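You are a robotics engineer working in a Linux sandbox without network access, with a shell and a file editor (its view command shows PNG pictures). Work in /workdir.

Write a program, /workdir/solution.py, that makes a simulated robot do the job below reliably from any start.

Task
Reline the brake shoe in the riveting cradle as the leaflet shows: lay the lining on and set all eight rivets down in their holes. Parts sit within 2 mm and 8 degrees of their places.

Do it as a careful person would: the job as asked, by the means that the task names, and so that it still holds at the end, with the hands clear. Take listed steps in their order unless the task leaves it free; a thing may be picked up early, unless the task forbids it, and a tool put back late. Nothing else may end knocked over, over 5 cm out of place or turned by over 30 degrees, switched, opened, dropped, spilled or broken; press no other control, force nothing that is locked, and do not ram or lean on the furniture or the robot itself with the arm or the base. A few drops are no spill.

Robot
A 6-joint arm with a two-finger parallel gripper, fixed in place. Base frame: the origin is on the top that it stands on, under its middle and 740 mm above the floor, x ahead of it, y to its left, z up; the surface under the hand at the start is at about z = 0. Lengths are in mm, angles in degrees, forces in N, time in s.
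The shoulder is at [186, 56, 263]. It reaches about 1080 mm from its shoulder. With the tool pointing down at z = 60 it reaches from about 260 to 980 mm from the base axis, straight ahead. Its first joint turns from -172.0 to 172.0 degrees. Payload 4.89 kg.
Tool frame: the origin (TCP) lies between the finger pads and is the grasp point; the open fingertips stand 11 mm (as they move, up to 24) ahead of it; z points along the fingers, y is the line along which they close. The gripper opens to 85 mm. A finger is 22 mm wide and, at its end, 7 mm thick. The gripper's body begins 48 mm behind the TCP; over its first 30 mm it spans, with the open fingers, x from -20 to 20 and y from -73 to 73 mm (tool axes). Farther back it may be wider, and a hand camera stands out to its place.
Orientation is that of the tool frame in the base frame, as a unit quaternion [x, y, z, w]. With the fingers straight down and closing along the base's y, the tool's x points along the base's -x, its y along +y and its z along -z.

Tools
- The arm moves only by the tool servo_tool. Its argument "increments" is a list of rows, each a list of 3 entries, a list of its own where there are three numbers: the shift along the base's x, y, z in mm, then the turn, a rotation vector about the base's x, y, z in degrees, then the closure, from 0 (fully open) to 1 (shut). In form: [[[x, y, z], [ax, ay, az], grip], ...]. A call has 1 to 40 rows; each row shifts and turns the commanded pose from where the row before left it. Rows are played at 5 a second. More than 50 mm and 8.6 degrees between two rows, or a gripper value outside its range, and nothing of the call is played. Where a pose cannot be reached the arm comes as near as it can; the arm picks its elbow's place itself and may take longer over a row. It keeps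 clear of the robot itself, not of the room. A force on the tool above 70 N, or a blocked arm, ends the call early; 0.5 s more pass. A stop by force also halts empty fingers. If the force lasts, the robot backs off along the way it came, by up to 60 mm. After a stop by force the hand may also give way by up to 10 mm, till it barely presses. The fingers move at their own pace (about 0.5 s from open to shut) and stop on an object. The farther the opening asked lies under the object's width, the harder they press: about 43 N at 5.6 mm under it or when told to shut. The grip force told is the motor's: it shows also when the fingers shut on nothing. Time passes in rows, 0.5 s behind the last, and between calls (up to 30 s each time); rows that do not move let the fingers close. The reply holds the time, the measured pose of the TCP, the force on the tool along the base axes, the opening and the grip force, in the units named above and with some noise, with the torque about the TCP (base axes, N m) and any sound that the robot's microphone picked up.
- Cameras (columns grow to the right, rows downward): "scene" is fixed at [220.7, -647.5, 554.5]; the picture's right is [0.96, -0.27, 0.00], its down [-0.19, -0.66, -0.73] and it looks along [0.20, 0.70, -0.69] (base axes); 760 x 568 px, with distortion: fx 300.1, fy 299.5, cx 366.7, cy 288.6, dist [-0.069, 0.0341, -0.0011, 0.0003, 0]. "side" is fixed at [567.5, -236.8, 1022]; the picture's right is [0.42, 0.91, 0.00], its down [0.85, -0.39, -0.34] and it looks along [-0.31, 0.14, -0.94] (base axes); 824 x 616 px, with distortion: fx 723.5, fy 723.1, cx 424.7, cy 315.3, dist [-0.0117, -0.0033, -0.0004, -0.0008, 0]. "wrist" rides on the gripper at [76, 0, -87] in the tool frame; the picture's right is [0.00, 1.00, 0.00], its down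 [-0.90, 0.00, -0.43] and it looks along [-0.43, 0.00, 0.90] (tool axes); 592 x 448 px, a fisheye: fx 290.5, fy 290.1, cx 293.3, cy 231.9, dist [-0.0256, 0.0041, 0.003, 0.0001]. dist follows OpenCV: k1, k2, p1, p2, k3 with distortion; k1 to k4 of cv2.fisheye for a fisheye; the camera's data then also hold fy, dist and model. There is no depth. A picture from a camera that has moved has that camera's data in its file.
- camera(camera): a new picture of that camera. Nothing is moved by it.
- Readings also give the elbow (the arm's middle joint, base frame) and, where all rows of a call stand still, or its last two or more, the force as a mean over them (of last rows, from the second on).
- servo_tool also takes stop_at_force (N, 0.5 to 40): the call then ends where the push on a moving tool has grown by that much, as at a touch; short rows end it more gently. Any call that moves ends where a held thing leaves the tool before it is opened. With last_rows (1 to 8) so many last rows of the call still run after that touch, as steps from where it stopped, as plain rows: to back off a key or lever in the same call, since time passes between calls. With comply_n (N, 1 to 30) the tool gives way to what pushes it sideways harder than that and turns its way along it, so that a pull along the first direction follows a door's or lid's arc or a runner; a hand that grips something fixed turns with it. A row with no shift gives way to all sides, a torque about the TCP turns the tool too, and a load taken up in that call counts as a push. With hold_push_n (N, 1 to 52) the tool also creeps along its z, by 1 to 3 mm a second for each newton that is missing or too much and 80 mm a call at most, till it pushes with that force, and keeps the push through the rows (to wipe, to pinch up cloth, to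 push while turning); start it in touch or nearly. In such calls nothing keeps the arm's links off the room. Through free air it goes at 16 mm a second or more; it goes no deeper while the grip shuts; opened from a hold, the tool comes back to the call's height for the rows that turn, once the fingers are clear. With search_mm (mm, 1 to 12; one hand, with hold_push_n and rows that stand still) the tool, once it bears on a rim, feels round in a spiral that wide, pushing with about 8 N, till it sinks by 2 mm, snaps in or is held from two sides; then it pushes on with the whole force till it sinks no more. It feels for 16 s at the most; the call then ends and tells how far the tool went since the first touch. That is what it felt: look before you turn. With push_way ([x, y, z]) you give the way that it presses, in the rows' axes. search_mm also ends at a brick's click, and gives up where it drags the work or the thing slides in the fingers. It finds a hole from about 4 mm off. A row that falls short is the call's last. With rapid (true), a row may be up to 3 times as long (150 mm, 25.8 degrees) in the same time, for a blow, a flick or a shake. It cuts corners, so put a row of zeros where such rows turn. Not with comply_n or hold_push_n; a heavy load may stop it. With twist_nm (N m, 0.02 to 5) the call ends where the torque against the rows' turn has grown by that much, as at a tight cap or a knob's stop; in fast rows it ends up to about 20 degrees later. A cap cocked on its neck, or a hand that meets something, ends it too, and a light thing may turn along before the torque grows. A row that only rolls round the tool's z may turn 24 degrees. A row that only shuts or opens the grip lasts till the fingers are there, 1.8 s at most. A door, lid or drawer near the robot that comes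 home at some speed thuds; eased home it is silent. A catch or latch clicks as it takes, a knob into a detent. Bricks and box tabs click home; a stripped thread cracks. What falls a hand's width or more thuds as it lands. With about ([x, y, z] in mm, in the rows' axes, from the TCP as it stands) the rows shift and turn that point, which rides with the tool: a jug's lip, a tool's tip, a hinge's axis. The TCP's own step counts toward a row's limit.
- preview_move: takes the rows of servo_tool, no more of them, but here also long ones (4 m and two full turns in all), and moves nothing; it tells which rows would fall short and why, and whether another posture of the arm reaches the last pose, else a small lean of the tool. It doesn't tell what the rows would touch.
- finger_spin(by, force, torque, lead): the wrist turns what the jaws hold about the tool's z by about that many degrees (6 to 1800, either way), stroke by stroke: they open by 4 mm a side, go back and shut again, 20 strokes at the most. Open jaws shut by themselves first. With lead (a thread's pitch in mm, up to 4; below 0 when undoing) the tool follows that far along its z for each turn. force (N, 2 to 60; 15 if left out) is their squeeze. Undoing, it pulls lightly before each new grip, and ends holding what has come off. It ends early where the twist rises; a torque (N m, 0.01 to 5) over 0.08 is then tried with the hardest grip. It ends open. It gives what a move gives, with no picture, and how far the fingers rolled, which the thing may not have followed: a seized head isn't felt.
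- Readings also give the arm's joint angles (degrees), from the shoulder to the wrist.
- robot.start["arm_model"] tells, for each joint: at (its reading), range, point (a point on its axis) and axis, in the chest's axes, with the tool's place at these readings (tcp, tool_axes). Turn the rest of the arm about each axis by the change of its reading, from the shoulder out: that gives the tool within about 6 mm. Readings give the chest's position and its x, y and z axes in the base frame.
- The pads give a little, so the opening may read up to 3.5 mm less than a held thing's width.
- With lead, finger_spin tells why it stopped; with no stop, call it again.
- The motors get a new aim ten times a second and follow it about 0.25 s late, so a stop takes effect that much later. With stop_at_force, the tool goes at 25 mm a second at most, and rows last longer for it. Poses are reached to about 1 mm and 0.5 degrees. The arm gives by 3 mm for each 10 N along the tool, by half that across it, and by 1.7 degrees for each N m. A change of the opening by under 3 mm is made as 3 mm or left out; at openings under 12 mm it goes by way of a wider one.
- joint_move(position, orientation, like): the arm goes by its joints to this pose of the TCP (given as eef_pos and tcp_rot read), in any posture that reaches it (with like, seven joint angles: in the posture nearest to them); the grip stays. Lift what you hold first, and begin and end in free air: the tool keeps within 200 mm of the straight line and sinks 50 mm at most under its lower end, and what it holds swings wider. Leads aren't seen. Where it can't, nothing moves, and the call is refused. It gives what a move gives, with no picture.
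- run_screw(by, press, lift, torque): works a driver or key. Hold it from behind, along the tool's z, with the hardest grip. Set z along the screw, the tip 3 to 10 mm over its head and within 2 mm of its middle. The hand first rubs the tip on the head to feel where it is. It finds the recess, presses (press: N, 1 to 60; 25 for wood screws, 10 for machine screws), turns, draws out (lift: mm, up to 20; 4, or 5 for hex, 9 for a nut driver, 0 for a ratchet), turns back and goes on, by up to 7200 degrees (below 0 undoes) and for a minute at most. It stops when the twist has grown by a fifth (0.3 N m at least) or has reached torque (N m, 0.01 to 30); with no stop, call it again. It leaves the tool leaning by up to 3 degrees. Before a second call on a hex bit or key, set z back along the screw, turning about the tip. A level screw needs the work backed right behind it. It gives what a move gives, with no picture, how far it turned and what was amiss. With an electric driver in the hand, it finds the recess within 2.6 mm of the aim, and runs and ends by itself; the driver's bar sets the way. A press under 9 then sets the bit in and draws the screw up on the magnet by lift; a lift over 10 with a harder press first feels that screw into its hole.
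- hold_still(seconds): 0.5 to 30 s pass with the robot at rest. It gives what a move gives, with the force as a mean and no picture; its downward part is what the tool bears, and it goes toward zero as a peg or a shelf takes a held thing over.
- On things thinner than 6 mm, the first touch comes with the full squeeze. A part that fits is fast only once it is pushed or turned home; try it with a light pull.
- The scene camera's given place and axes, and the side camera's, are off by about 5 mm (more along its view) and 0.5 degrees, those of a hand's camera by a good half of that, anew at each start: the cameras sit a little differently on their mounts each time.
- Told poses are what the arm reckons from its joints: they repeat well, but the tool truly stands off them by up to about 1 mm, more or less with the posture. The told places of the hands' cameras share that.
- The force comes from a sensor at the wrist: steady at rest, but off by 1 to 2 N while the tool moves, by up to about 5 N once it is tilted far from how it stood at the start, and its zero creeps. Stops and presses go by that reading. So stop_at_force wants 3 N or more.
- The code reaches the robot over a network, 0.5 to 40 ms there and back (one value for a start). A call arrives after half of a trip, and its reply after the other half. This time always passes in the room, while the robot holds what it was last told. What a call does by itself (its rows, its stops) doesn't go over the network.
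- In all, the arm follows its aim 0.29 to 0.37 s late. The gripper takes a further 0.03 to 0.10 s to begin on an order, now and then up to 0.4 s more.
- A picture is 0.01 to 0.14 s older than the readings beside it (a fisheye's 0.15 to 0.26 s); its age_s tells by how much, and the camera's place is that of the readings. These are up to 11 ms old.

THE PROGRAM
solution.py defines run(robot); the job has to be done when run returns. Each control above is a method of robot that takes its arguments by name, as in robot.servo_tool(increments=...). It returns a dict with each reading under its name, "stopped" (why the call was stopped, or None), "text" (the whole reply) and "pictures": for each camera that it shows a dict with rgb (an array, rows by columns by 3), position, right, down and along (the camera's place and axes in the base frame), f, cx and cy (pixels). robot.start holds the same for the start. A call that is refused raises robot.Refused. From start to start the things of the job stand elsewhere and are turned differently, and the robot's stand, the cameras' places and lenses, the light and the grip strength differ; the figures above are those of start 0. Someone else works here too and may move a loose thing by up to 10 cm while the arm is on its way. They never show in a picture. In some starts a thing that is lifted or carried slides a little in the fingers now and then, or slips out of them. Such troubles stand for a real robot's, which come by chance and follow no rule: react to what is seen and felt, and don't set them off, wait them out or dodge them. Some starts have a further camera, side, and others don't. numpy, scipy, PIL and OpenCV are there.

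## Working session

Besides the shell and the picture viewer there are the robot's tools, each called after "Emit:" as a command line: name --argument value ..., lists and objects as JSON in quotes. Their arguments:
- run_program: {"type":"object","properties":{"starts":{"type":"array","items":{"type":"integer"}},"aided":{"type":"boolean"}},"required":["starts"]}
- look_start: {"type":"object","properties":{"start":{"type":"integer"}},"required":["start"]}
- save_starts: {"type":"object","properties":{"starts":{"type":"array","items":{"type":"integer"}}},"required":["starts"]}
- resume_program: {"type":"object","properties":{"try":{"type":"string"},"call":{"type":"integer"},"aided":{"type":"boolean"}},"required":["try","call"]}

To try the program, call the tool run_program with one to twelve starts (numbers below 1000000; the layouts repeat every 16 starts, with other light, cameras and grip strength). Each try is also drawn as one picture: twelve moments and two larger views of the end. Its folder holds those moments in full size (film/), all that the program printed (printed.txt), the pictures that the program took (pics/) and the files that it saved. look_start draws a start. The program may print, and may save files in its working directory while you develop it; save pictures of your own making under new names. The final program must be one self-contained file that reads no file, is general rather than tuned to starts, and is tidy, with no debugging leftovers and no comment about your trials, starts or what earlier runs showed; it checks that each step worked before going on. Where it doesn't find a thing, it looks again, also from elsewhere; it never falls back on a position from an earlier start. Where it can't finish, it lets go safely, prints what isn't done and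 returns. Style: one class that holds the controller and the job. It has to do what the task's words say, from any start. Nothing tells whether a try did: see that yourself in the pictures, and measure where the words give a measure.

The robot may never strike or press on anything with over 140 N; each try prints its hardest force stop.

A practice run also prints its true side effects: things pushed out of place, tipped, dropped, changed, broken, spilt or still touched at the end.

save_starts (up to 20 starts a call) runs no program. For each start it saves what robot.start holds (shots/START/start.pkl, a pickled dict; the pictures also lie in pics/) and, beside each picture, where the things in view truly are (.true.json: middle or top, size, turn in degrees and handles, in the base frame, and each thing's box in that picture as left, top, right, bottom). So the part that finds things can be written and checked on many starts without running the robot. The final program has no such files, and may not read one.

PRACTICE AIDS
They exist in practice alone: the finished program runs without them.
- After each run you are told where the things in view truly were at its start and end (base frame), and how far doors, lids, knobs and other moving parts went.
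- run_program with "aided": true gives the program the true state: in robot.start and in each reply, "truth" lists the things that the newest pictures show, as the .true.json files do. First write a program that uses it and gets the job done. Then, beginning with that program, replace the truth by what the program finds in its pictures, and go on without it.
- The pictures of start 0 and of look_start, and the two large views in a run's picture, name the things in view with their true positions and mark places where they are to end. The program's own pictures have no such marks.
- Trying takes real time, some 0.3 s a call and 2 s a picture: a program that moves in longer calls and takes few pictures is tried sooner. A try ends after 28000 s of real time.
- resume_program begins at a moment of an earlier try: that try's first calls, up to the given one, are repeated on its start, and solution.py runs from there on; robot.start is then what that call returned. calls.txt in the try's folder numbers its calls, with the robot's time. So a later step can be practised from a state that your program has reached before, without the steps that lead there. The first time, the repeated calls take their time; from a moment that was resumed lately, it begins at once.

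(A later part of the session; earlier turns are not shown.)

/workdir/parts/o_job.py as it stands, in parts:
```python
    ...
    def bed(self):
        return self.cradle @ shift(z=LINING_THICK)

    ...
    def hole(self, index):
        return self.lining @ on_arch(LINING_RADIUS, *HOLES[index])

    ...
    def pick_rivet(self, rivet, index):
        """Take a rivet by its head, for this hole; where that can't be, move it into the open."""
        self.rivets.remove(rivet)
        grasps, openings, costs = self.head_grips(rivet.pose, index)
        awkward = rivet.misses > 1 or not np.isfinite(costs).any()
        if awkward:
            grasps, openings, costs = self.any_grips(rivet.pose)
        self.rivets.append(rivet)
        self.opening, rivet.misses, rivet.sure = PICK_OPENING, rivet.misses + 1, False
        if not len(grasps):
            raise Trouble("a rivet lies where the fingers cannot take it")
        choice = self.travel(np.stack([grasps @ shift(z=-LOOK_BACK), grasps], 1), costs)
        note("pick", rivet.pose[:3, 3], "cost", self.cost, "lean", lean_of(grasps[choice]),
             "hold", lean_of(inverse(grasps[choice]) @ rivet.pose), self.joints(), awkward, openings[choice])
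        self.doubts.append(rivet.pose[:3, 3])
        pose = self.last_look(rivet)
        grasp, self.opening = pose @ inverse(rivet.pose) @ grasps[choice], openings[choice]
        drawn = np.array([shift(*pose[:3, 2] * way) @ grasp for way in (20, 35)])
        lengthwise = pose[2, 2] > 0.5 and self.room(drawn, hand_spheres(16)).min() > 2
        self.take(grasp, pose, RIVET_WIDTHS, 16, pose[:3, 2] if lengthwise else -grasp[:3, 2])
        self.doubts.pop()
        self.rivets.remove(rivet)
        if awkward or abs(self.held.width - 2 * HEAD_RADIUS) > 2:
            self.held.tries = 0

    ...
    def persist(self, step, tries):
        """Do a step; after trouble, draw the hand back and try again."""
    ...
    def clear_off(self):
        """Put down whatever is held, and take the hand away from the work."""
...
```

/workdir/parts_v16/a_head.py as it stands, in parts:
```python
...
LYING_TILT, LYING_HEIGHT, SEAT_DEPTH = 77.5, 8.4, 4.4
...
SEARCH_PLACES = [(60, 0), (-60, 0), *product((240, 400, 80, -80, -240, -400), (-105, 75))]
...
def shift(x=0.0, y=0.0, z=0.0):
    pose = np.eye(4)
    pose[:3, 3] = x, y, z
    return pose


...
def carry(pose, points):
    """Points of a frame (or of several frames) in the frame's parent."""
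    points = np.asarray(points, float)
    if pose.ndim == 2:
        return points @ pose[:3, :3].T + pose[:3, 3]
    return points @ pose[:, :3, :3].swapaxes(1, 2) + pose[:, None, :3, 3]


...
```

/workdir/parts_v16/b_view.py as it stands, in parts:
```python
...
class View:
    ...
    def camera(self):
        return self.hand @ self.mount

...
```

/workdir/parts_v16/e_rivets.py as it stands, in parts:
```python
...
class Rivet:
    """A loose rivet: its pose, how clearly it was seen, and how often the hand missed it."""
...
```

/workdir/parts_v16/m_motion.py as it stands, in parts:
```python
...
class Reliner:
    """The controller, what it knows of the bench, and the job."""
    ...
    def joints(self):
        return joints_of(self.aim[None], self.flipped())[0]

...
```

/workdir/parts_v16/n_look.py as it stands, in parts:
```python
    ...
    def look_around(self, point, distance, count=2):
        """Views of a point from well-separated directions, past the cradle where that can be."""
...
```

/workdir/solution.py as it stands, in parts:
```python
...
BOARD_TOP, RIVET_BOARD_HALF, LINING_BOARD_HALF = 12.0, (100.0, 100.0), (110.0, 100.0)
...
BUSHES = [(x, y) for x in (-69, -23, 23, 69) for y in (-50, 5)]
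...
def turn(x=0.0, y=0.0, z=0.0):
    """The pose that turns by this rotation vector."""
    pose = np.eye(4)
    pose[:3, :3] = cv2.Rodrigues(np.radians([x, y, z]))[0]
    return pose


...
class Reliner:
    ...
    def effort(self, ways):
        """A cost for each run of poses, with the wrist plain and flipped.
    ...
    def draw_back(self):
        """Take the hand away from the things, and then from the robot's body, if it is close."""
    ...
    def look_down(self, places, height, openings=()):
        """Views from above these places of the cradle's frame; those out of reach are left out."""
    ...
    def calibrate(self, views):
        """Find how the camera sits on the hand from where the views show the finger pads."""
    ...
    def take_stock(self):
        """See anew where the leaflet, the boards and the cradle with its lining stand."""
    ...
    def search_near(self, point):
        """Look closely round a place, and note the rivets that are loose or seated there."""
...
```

View /workdir/v/a.png

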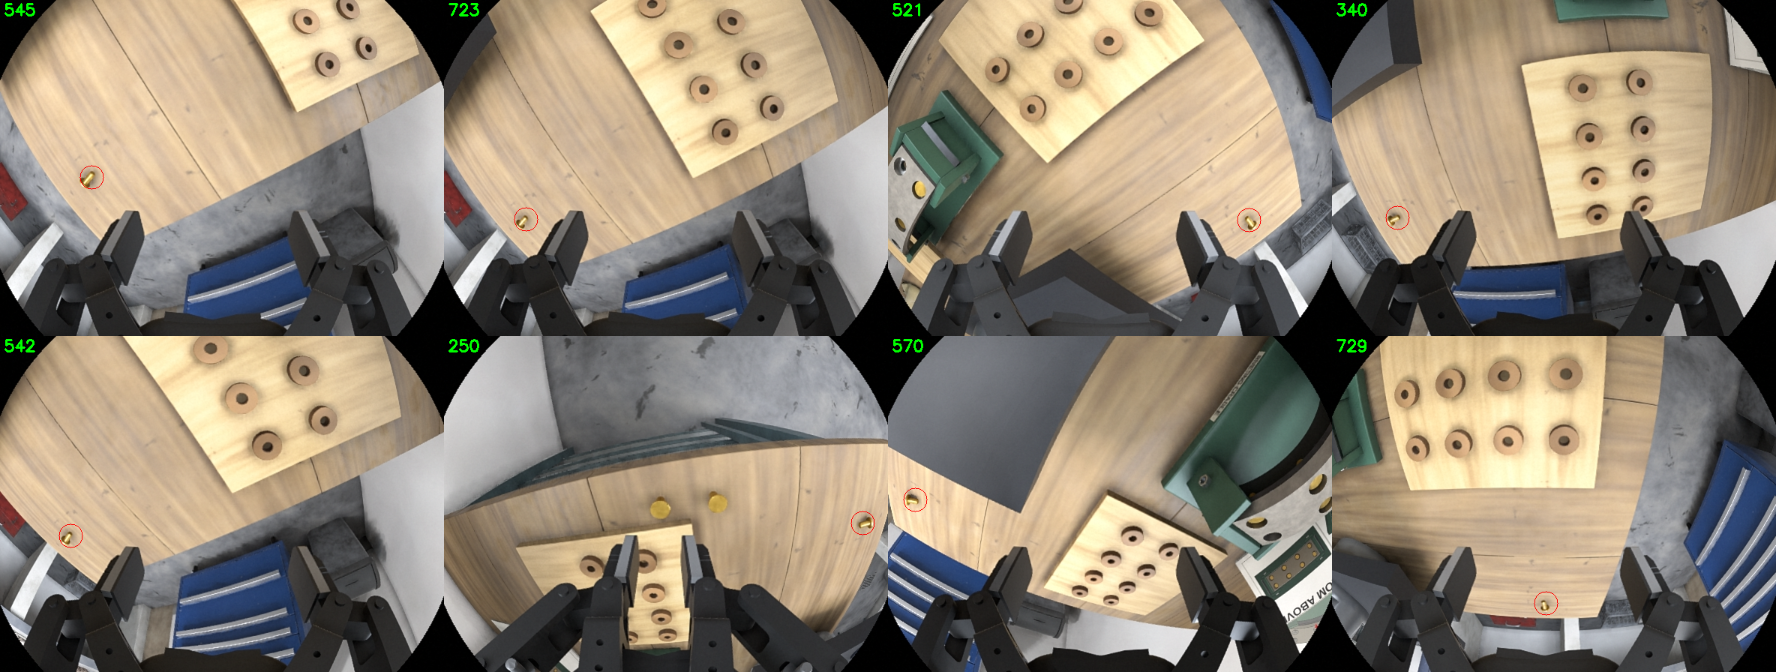

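```bash
cd /workdir; sed -n 183,190p runs/063_start168/calls.txt; sed -n 14,62p parts/a_head.py; grep -n "def base_plate" -A6 parts/*.py; cat t39.py; cat fake.py
```

```text
183 315.6 s servo_tool
184 319.0 s servo_tool
185 319.1 s preview_move
186 320.7 s servo_tool
187 321.3 s preview_move
188 323.0 s servo_tool
189 323.1 s camera
190 323.4 s preview_move
import numpy as np
from scipy import ndimage
from scipy.spatial.transform import Rotation

# The parts.
SHOE_RADIUS, SHOE_CROWN, SHOE_HALF_WIDTH, SHOE_BORE = 165.0, 98.0, 29.0, 4.3
LINING_RADIUS, LINING_THICK, LINING_HALF_WIDTH, LINING_HALF_ARC = 176.0, 11.0, 28.0, 32.3
LINING_RISE, COUNTERBORE = 40.0, 8.4
HOLES = [(angle, side) for angle in (-9.0, 9.0, -27.1, 27.1) for side in (-15.8, 15.8)]
HEAD_RADIUS, HEAD_THICK, SHANK_RADIUS, RIVET_LENGTH = 8.0, 3.0, 4.0, 21.0
LYING_TILT, LYING_HEIGHT, SEAT_DEPTH = 77.5, 8.4, 4.4
BOARD_TOP, RIVET_BOARD_HALF, LINING_BOARD_HALF = 12.0, (100.0, 100.0), (110.0, 100.0)
BUSH_RADIUS, BUSH_TOP = 13.0, 20.0
BUSHES = [(x, y) for x in (-69, -23, 23, 69) for y in (-50, 5)]
CRADLE_BASE = (125.0, 55.0, 15.0)
CHEEK, END_STOP = ((72.0, 108.0), (29.0, 39.0), 85.5), ((94.5, 108.0), 81.0)
LEAFLET_HALF, LEAFLET_LEAN, LEAFLET_FOOT = (210.0, 153.0), 30.0, 3.5

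# The robot.
FULL_OPENING, PAD_HALF_WIDTH = 85.0, 11.0
SHOULDER = np.array([60.0, 0.0, 263.0])
UPPER_ARM, FOREARM, ARM_OFFSET, WRIST_LINK, HAND_LENGTH = 425.0, 392.0, 134.0, 100.0, 242.0
JOINT_LOW = np.array([-165.0, -90.0, 10.0, -60.0, -157.0, -170.0])
JOINT_HIGH = np.array([165.0, 105.0, 157.5, 225.0, 157.0, 170.0])
WRIST_FLIP = np.array([[-8.0, 128.0, 120.0, 90.0], [8.0, 120.0, -52.0, -90.0]])
POST, POST_BEARING = np.array([-88.0, -170.0]), -72.0
WRIST_RADIUS, UNKNOWN_HEIGHT = 72.0, 280.0
UP = np.array([0.0, 0.0, 1.0])

# The pictures.
LENS_RADIUS, EDGE_SLOPE = 305.0, 6.0
CLEAR_RIVET, FAIR_RIVET, DUBIOUS_RIVET, LEAST_RIVET = 0.75, 0.6, 0.45, 0.33
SEARCH_PLACES = [(60, 0), (-60, 0), *product((240, 400, 80, -80, -240, -400), (-105, 75))]
BEST_SIGHT = np.array([-0.2, 0.0, 0.98])

# The handling.
LINING_OPENING, PICK_OPENING, RELEASE_OPENING, SET_DEPTH = 74.0, 25.0, 22.0, 16.0
CARRY_HEIGHT, LOOK_BACK, GRAZE = 36.0, 55.0, 5.0
LINING_WIDTHS, RIVET_WIDTHS = (52.0, 59.0), (2.0, 24.0)
LINING_PLAY = (4.0, 4.0, 3.0, 2.5, 2.0, 2.0)
PECKS = 1.3 * np.array([(0, 0), (-1, 0), (-0.5, -0.87), (0.5, -0.87),
                        (1, 0), (0.5, 0.87), (-0.5, 0.87)])


class Trouble(Exception):
    """A step could not be done."""


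# ---------------------------------------------------------------- geometry
parts/a_head.py:223:def base_plate():
parts/a_head.py-224-    return solid(shift(10, -40, 85), (140, 170, 15))
parts/a_head.py-225-
parts/a_head.py-226-
parts/a_head.py-227-def body_room(joints, spheres):
parts/a_head.py-228-    """For each posture, the room (in mm, roughly) left to the joints' ends and the robot's body."""
parts/a_head.py-229-    poses, elbows, wrists, axis = arm_of(joints)
"""planning only: pick a lying rivet near the base plate and bring it to a hole or the board. t39.py PARTSDIR lo hi"""
import sys,glob,pickle,time
src=''.join(open(f).read() for f in sorted(glob.glob(f'/workdir/{sys.argv[1]}/[a-z]_*.py'))); exec(src)
np.set_printoptions(precision=0,suppress=True,linewidth=170)
LOG=[]
def note(*a): LOG.append(a)
def note_truth(*a): pass
ST=pickle.load(open('/workdir/shots/0/start.pkl','rb'))
def real_room(j):
    P,E,W,_=arm_of(j); sp=hand_spheres(30)
    f=np.hstack([np.linspace(E[:,0],W[:,0],20,axis=1),W])
    return np.minimum(np.linalg.norm(f[...,:2]-POST,axis=-1).min(1)-88,(np.linalg.norm(carry(P,sp[:,:3])[...,:2]-POST,axis=-1)-sp[:,3]).min(1)-18)
class Fake:
    Refused=KeyError
    def __init__(s): s.start=dict(ST); s.P=None; s.j=None; s.rows=0
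    def walk(s,increments):
        P,j=s.P.copy(),s.j
        for m,r,g in increments:
            Q=P.copy(); Q[:3,:3]=turn(*r)[:3,:3]@P[:3,:3]; Q[:3,3]+=m
            c=np.array([joints_of(Q[None],f)[0] for f in (False,True)]); k=c[np.abs(wrap(c-j)).max(1).argmin()]
            if real_room(k[None])[0]<0: return P,j,False
            P,j=Q,k
        return P,j,True
    def preview_move(s,increments): return dict(text='ok' if s.walk(increments)[2] else 'would fall short')
    def servo_tool(s,increments,**k):
        s.P,s.j,ok=s.walk(increments); g=increments[-1][2]; s.rows+=len(increments)
        return {'eef_pos':s.P[:3,3].tolist(),'tcp_rot':Rotation.from_matrix(s.P[:3,:3]).as_quat(),'stopped':None,'opening':max(85*(1-g),16),'mean force':[0,0,0],'text':'' if ok else 'out of reach','joint angles':[*s.j[:2],0,*s.j[2:]]}
Reliner.last_look=lambda self,r:r.pose
Reliner.look=lambda self:None
held_rivet=lambda view,e:(e,1.0)
for seed in map(int,sys.argv[2:]):
    rng=np.random.default_rng(seed); r=Fake(); self=Reliner(r); dy=rng.choice([-50,0,50])
    self.cradle=shift(310,-25+dy,98)@turn(z=-90); self.lining=self.bed(); self.lining_laid=True
    self.leaflet=shift(569,-15+dy,0)@turn(z=-93)@shift(y=-76.5)
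    self.boards=[(shift(329,-298+dy)@turn(z=-81),RIVET_BOARD_HALF,BUSHES),(shift(325,246+dy)@turn(z=-83),LINING_BOARD_HALF,())]
    self.depot=shift(305,244+dy,52)@turn(z=-83)
    while True:
        x,y=rng.uniform(40,190),rng.uniform(-300,100); d=solid_distance(np.array([x,y,85.]),base_plate())
        if seed>=100: x,y=rng.uniform(60,150),rng.uniform(-250,-195)
        if max(x-150,-210-y)>-25 and d<45 or seed>=100: break
    self.aim=hand_pose((300,-250,200),0); r.P=self.aim.copy(); r.j=joints_of(self.aim[None],False)[0]; self.reading=r.servo_tool([[[0,0,0],[0,0,0],0]])
    rivet=Rivet(shift(x,y,LYING_HEIGHT)@turn(z=rng.uniform(0,360))@turn(y=LYING_TILT),.9,True,2); self.rivets=[rivet]
    T=[]; t0=time.process_time(); LOG.clear()
    def step():
        try:
            if not self.held: self.pick_rivet(rivet,7); T.append('picked'+' flipped'*int(self.flipped()))
            if self.held.tries: self.present(partial(self.setting_ways,7)); T.append('hole')
            else: self.present(self.resting_ways); T.append('aside')
        except Trouble as t: T.append(str(t)[-12:]); raise
    try: self.persist(step,3); ok='OK'
    except Trouble: ok='FAIL'
    print(seed,ok,'%.0f %.0f out %.0f'%(x,y,max(x-150,-210-y)),'cpu %.0f'%(time.process_time()-t0),T,'refused',sum(l[0]=='way refused' for l in LOG),flush=True)
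"""the controller against a kinematic stand-in, with true places"""
import glob,pickle,json
open('/tmp/all.py','w').write(''.join(open(f).read() for f in sorted(glob.glob('/workdir/parts/[a-z]_*.py')))); exec(compile(open('/tmp/all.py').read(),'/tmp/all.py','exec'))
np.set_printoptions(precision=1,suppress=True,linewidth=170)
def note(*a): pass
ST=pickle.load(open('/workdir/shots/0/start.pkl','rb'))
class Fake:
    Refused=KeyError
    def __init__(s): s.start=dict(ST); s.P=None; s.rows=0
    def preview_move(s,increments): return dict(text='ok')
    def servo_tool(s,increments,**k):
        for m,r,g in increments:
            s.P[:3,:3]=turn(*r)[:3,:3]@s.P[:3,:3]; s.P[:3,3]+=m; s.rows+=1
        return dict(eef_pos=s.P[:3,3].tolist(),tcp_rot=Rotation.from_matrix(s.P[:3,:3]).as_quat(),stopped=None,opening=max(85*(1-g),16),force=[0,0,0])
def truth(s):
    T={}
    for f in glob.glob(f'/workdir/shots/{s}/pics/*.true.json'):
        d=json.load(open(f)); d=d if isinstance(d,list) else d['things']
        for t in d: T[(t['name'],tuple(t.get('centre',t.get('middle'))))]=t
    return list(T.values())
def world(s):
    from data import load
    T=load(s)[1]
    r=Fake(); me=Reliner(r); r.P=me.aim.copy()
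    g=lambda n:[t for t in T if t['name'].endswith(n)]
    P=lambda t,z=0:shift(*t['centre'][:2],z)@turn(z=t['yaw'])
    me.cradle=P(g('cradle')[0],98)
    if me.cradle[:2,1]@(me.cradle[:2,3]-SHOULDER[:2])<0: me.cradle=me.cradle@turn(z=180)
    me.lining=me.cradle@shift(z=11); me.loose_lining=P(g('lining')[0],52)
    lf=g('leaflet')[0]; me.leaflet=P(lf)@shift(y=-101)
    me.boards=[(P(g('rivet board')[0]),RIVET_BOARD_HALF,BUSHES),(P(g('lining board')[0]),LINING_BOARD_HALF,())]
    me.truth=g('rivet')
    for t in me.truth:
        if t['tilt']<30: me.rivets.append(Rivet(shift(*t['centre'][:2],t['foot_top_z'][1]),.9))
    return me
def put(me,P): me.aim=P.copy(); me.robot.P=P.copy()
def note_truth(*a): pass
```

```bash
cd /workdir; python3 - <<'E'
p='parts/a_head.py'; s=open(p).read()
a='SEARCH_PLACES = [(60, 0), (-60, 0), *product((240, 400, 80, -80, -240, -400), (-105, 75))]\n'
assert a in s
s=s.replace(a,'''SEARCH_PLACES = [(60, 0), (-60, 0), *product((240, 400, 80, -80, -240, -400), (-105, 75)),
                 *product((420, 280, -420, -260), (-290,))]
''')
open(p,'w').write(s)
t=open('t39.py').read()
i=t.index('    while True:\n        x,y'); j=t.index('    self.aim=hand_pose')
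t=t[:i]+'''    x,y=rng.uniform(-45,90),(rng.uniform(-480,-250) if seed%3 else rng.uniform(170,420))
    if seed==0: x,y=-26,-382
'''+t[j:]
t=t.replace("rivet=Rivet(shift(x,y,LYING_HEIGHT)","""if seed<3:
        for al,ac in SEARCH_PLACES[-4:]:
            t0=time.process_time(); p=carry(self.cradle,(al,ac,0)); p[2]=15; self.opening=85
            Reliner.look=lambda self:type('V',(),dict(camera=self.aim@self.mount))
            V=self.look_around(p,210,3); print('  views',dy,al,ac,len(V),[v.camera[:3,3] for v in V],self.joints(),'cpu %.0f'%(time.process_time()-t0),flush=True)
    rivet=Rivet(shift(x,y,LYING_HEIGHT)""").replace(",.9,True,2)",",.9,True,0)")
open('t43.py','w').write(t)
E
(timeout 500 python3 t43.py parts 0 2 4 6 8 10 12 14 > /tmp/a.txt 2>&1 &) ; timeout 500 python3 t43.py parts 1 3 5 7 9 11 13 15 > /tmp/b.txt 2>&1; sleep 5; cat /tmp/a.txt /tmp/b.txt
```

```text
  views 50 420 -290 3 [array([  56., -333.,  212.]), array([  56., -457.,  212.]), array([ 140., -395.,  187.])] [-99.   9. 138. 151. 114.  80.] cpu 1
  views 50 280 -290 3 [array([  56., -317.,  212.]), array([ -52., -255.,  212.]), array([  56., -193.,  212.])] [-118.  -15.  157.  141.   90.  -38.] cpu 1
  views 50 -420 -290 3 [array([ 56., 383., 212.]), array([ 56., 507., 212.]), array([140., 445., 187.])] [  68.   13.  131.  139.   79. -113.] cpu 1
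  views 50 -260 -290 3 [array([ 56., 347., 212.]), array([140., 285., 187.]), array([ 56., 223., 212.])] [ 71. -10. 153. 143.  90. -49.] cpu 1
0 OK -26 -382 out 172 cpu 19 [' no free way', ' no free way', 'picked', 'aside'] refused 0
  views 50 420 -290 3 [array([  56., -333.,  212.]), array([  56., -457.,  212.]), array([ 140., -395.,  187.])] [-99.   9. 138. 151. 114.  80.] cpu 1
  views 50 280 -290 3 [array([  56., -317.,  212.]), array([ -52., -255.,  212.]), array([  56., -193.,  212.])] [-118.  -15.  157.  141.   90.  -38.] cpu 1
  views 50 -420 -290 3 [array([ 56., 383., 212.]), array([ 56., 507., 212.]), array([140., 445., 187.])] [  68.   13.  131.  139.   79. -113.] cpu 1
  views 50 -260 -290 3 [array([ 56., 347., 212.]), array([140., 285., 187.]), array([ 56., 223., 212.])] [ 71. -10. 153. 143.  90. -49.] cpu 1
2 OK -5 -293 out 83 cpu 20 [' no free way', ' no free way', 'picked', 'aside'] refused 0
  views 0 420 -290 3 [array([  56., -383.,  212.]), array([  56., -507.,  212.]), array([ 140., -445.,  187.])] [-98.  14. 131. 148. 114.  81.] cpu 1
  views 0 280 -290 3 [array([  56., -367.,  212.]), array([  56., -243.,  212.]), array([ 140., -305.,  187.])] [-102.   -2.  151.  154.  113.   77.] cpu 1
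  views 0 -420 -290 3 [array([ 56., 333., 212.]), array([ 56., 457., 212.]), array([140., 395., 187.])] [  65.    7.  138.  140.   79. -116.] cpu 1
  views 0 -260 -290 3 [array([ 56., 297., 212.]), array([-52., 235., 212.]), array([-40., 339., 187.])] [ 79.  -7. 150. 134.  98. 140.] cpu 1
1 OK 83 -447 out 237 cpu 1 ['picked flipped', 'hole'] refused 0
3 OK -13 370 out -163 cpu 1 ['picked', 'hole'] refused 0
5 OK 64 -361 out 151 cpu 1 ['picked flipped', 'hole'] refused 0
7 OK 76 -302 out 92 cpu 1 ['picked flipped', 'hole'] refused 0
9 OK -6 321 out -156 cpu 1 ['picked', 'hole'] refused 0
11 OK 22 -342 out 132 cpu 18 [' no free way', ' no free way', 'picked', 'aside'] refused 0
13 OK 70 -293 out 83 cpu 19 [' no free way', ' no free way', 'picked', 'aside'] refused 0
15 OK 65 256 out -85 cpu 1 ['picked flipped', 'hole'] refused 0
```

```bash
cd /workdir; sleep 45; cat /tmp/a.txt | grep -v views; cat exp/e11a.py
```

```text
0 OK -26 -382 out 172 cpu 19 [' no free way', ' no free way', 'picked', 'aside'] refused 0
2 OK -5 -293 out 83 cpu 20 [' no free way', ' no free way', 'picked', 'aside'] refused 0
4 OK 24 -255 out 45 cpu 19 [' no free way', ' no free way', 'picked', 'aside'] refused 0
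6 OK 1 262 out -149 cpu 1 ['picked flipped', 'hole'] refused 0
8 OK 88 -407 out 197 cpu 1 ['picked flipped', 'hole'] refused 0
10 OK -17 -289 out 79 cpu 19 [' no free way', ' no free way', 'picked', 'aside'] refused 0
12 OK 83 217 out -67 cpu 2 ['picked flipped', 'hole'] refused 0

_run0=run
def run(robot):
    class R:
        Refused=robot.Refused
        def __getattr__(s,n): return getattr(robot,n)
    r=R(); st=dict(robot.hold_still(seconds=0.5)); st['pictures']=robot.camera(camera='wrist')['pictures']; r.start=st
    _run0(r)
```

```bash
cd /workdir; python3 - <<'E'
p='parts/o_job.py'; s=open(p).read()
a="        awkward = rivet.misses > 1 or not np.isfinite(costs).any()\n"
assert a in s
s=s.replace(a,"        awkward = rivet.misses > 1 or not np.isfinite(costs + self.effort(grasps[:, None])).any()\n")
open(p,'w').write(s)
E
cat > exp/e14.py <<'E'

def _resume(self):
    self.cradle=shift(310,-75,98)@turn(z=-90); self.lining=self.bed(); self.lining_laid=True
    self.leaflet=shift(563,-41,0)@turn(z=-93)@shift(y=-76.5)
    self.boards=[(shift(315,-335)@turn(z=-90),RIVET_BOARD_HALF,BUSHES),(shift(320,187)@turn(z=-95),LINING_BOARD_HALF,())]
    self.depot=shift(300,189,52)@turn(z=-95)
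    H=int(np.argmin([np.linalg.norm(self.hole(i)[:2,3]-(326,-149)) for i in range(8)])); self.seated=[i!=H for i in range(8)]
    self.draw_back(); self.persist(lambda:(self.calibrate(self.look_down(((270, -20), (0, -20), (-250, -20)), 400, (60, 35, 20))),self.take_stock()),3)
    for a in (-420,-260): self.search_near(carry(self.cradle,(a,-290,0)))
    self.searches=15
    try: self.persist(partial(self.place_rivet,H),16)
    except Trouble as t: print('stopped',t)
    self.clear_off(); print(self.seated)
Reliner.run=_resume
E
(timeout 200 python3 t43.py parts 4 10 > /tmp/a.txt 2>&1 &) ; timeout 200 python3 t43.py parts 5 11 13; cat /tmp/a.txt; ./build.sh; cat exp/e14.py exp/e11a.py >> solution.py; python3 -m py_compile solution.py
```

```text
5 OK 64 -361 out 151 cpu 2 ['picked flipped', 'hole'] refused 0
11 OK 22 -342 out 132 cpu 19 ['picked', 'aside'] refused 0
13 OK 70 -293 out 83 cpu 17 ['picked', 'aside'] refused 0
4 OK 24 -255 out 45 cpu 19 ['picked', 'aside'] refused 0
10 OK -17 -289 out 79 cpu 18 ['picked', 'aside'] refused 0
2043 solution.py
```

Emit:
resume_program --try "063_start168" --call 249

```text
start 168: the program ran to its end; ended at 621 s after 102 calls; force stops 0; side effects: none; picture: runs/064_start168/film.png
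truly, at the start (base frame, mm): new brake lining middle [300.0, 189.0, 32.0], turned -95.0 degrees; brass rivet middle [202.0, -404.0, 6.0], turned -90.0 degrees; brass rivet middle [341.0, -240.0, 22.0], turned 78.0 degrees; brass rivet middle [239.0, -457.0, 10.0], turned -71.0 degrees; brass rivet middle [320.0, -312.0, 22.0], turned -90.0 degrees; brass rivet middle [192.0, -454.0, 10.0], turned -143.0 degrees; brass rivet middle [320.0, -358.0, 22.0], turned -90.0 degrees; brass rivet middle [299.0, -466.0, 10.0], turned 95.0 degrees; brass rivet middle [391.0, -229.0, 10.0], turned 128.0 degrees; relining leaflet middle [563.0, -41.0, 133.0], turned -93.0 degrees; riveting cradle middle [310.0, -75.0, 49.0], turned -90.0 degrees; rivet board middle [315.0, -335.0, 10.0], turned -90.0 degrees
truly, at the end (base frame, mm): new brake lining middle [309.0, -74.0, 89.0], turned -90.0 degrees; brass rivet middle [294.0, -1.0, 76.0], turned -149.0 degrees; brass rivet middle [325.0, -49.0, 92.0], turned 78.0 degrees; brass rivet middle [325.0, -1.0, 76.0], turned -73.0 degrees; brass rivet middle [294.0, -100.0, 92.0], turned -87.0 degrees; brass rivet middle [294.0, -149.0, 77.0], turned -150.0 degrees; brass rivet middle [325.0, -100.0, 92.0], turned -90.0 degrees; brass rivet middle [294.0, -49.0, 92.0], turned 124.0 degrees; brass rivet middle [326.0, -148.0, 77.0], turned 127.0 degrees; riveting cradle middle [310.0, -75.0, 49.0], turned -90.0 degrees; relining leaflet middle [563.0, -41.0, 133.0], turned -93.0 degrees; rivet board middle [315.0, -335.0, 10.0], turned -90.0 degrees; lining board middle [320.0, 187.0, 6.0], turned -95.0 degrees
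[True, True, True, True, True, True, True, True]
```

```bash
cd /workdir; cut -c1-200 runs/064_start168/notes.txt; python3 final.py solution.py; cp solution.py final_v9.py; rm -rf parts_v17; cp -r parts parts_v17; python3 -m py_compile solution.py; diff final_v8.py final_v9.py
```

```text
440s c9 #2 pads 0.96 [0.4 -2.6 -4.2]
451s c18 #5 leaflet 1.00
451s c18 #5 leaflet fit 0.86 ([7.3 3.1 0.0] [0.0 0.0 0.1])
451s c18 #5 board 1.00 [314.0 -335.0]
451s c18 #5 board 1.00 [318.0 185.0]
451s c18 #5 stock 0.86 2.00 0.13
464s c27 #8 rivets ()
464s c27 #8 flip
486s c38 #11 rivets ()
497s c47 #14 rivets ()
522s c57 #17 rivets ((0.67 (-37 -383 8) 0.20))
545s c59 #17 pick [-36.5 -382.8 8.4] cost 12.50 lean 36.00 hold 113.50 [-97.7 34.3 112.8 -24.1 -125.1 -105.0] True 21.00
545s c60 #18 match 0.77 [0.4 -0.2 0.0] False False
552s c64 #18 load 0.70
560s c67 #19 held 0.61 [0.0 -0.0 0.0] [0.3 1.0 0.8] cost 34.34 lean 36.00 [28.7 11.5 141.7 4.3 -109.0 -151.6]
560s c67 #19 aside [291.4 189.7 42.2] 37.01 0.22
568s c71 #19 TROUBLE a rivet had to be put down again
577s c80 #22 rivets ((0.79 (299 190 20) 0.20))
584s c82 #22 pick [299.2 189.9 20.4] cost 24.52 lean 6.00 hold 83.50 [14.3 17.7 127.5 -29.2 -92.0 19.5] False 25.00
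584s c83 #23 match 0.84 [1.1 0.0 0.0] False False
592s c87 #23 load 0.65
597s c90 #24 held 0.64 [-0.0 0.1 -0.0] [5.1 0.2 0.6] cost 16.42 lean 56.40 [-20.4 19.4 133.1 0.1 -141.3 56.1]
597s c90 #24 set 7 depth 15.25 lining [-0.7 0.4 0.1]
601s c92 #24 push 0 left -0.16
604s c95 #25 seat 7 seated (0.70 1.00 1.00 0.00)
604s c95 #25 flip
621s c100 #26 cpu 35.48
1964 lines
46c46,47
< SEARCH_PLACES = [(60, 0), (-60, 0), *product((240, 400, 80, -80, -240, -400), (-105, 75))]
---
> SEARCH_PLACES = [(60, 0), (-60, 0), *product((240, 400, 80, -80, -240, -400), (-105, 75)),
>                  *product((420, 280, -420, -260), (-290,))]
1794c1795
<         awkward = rivet.misses > 1 or not np.isfinite(costs).any()
---
>         awkward = rivet.misses > 1 or not np.isfinite(costs + self.effort(grasps[:, None])).any()
```

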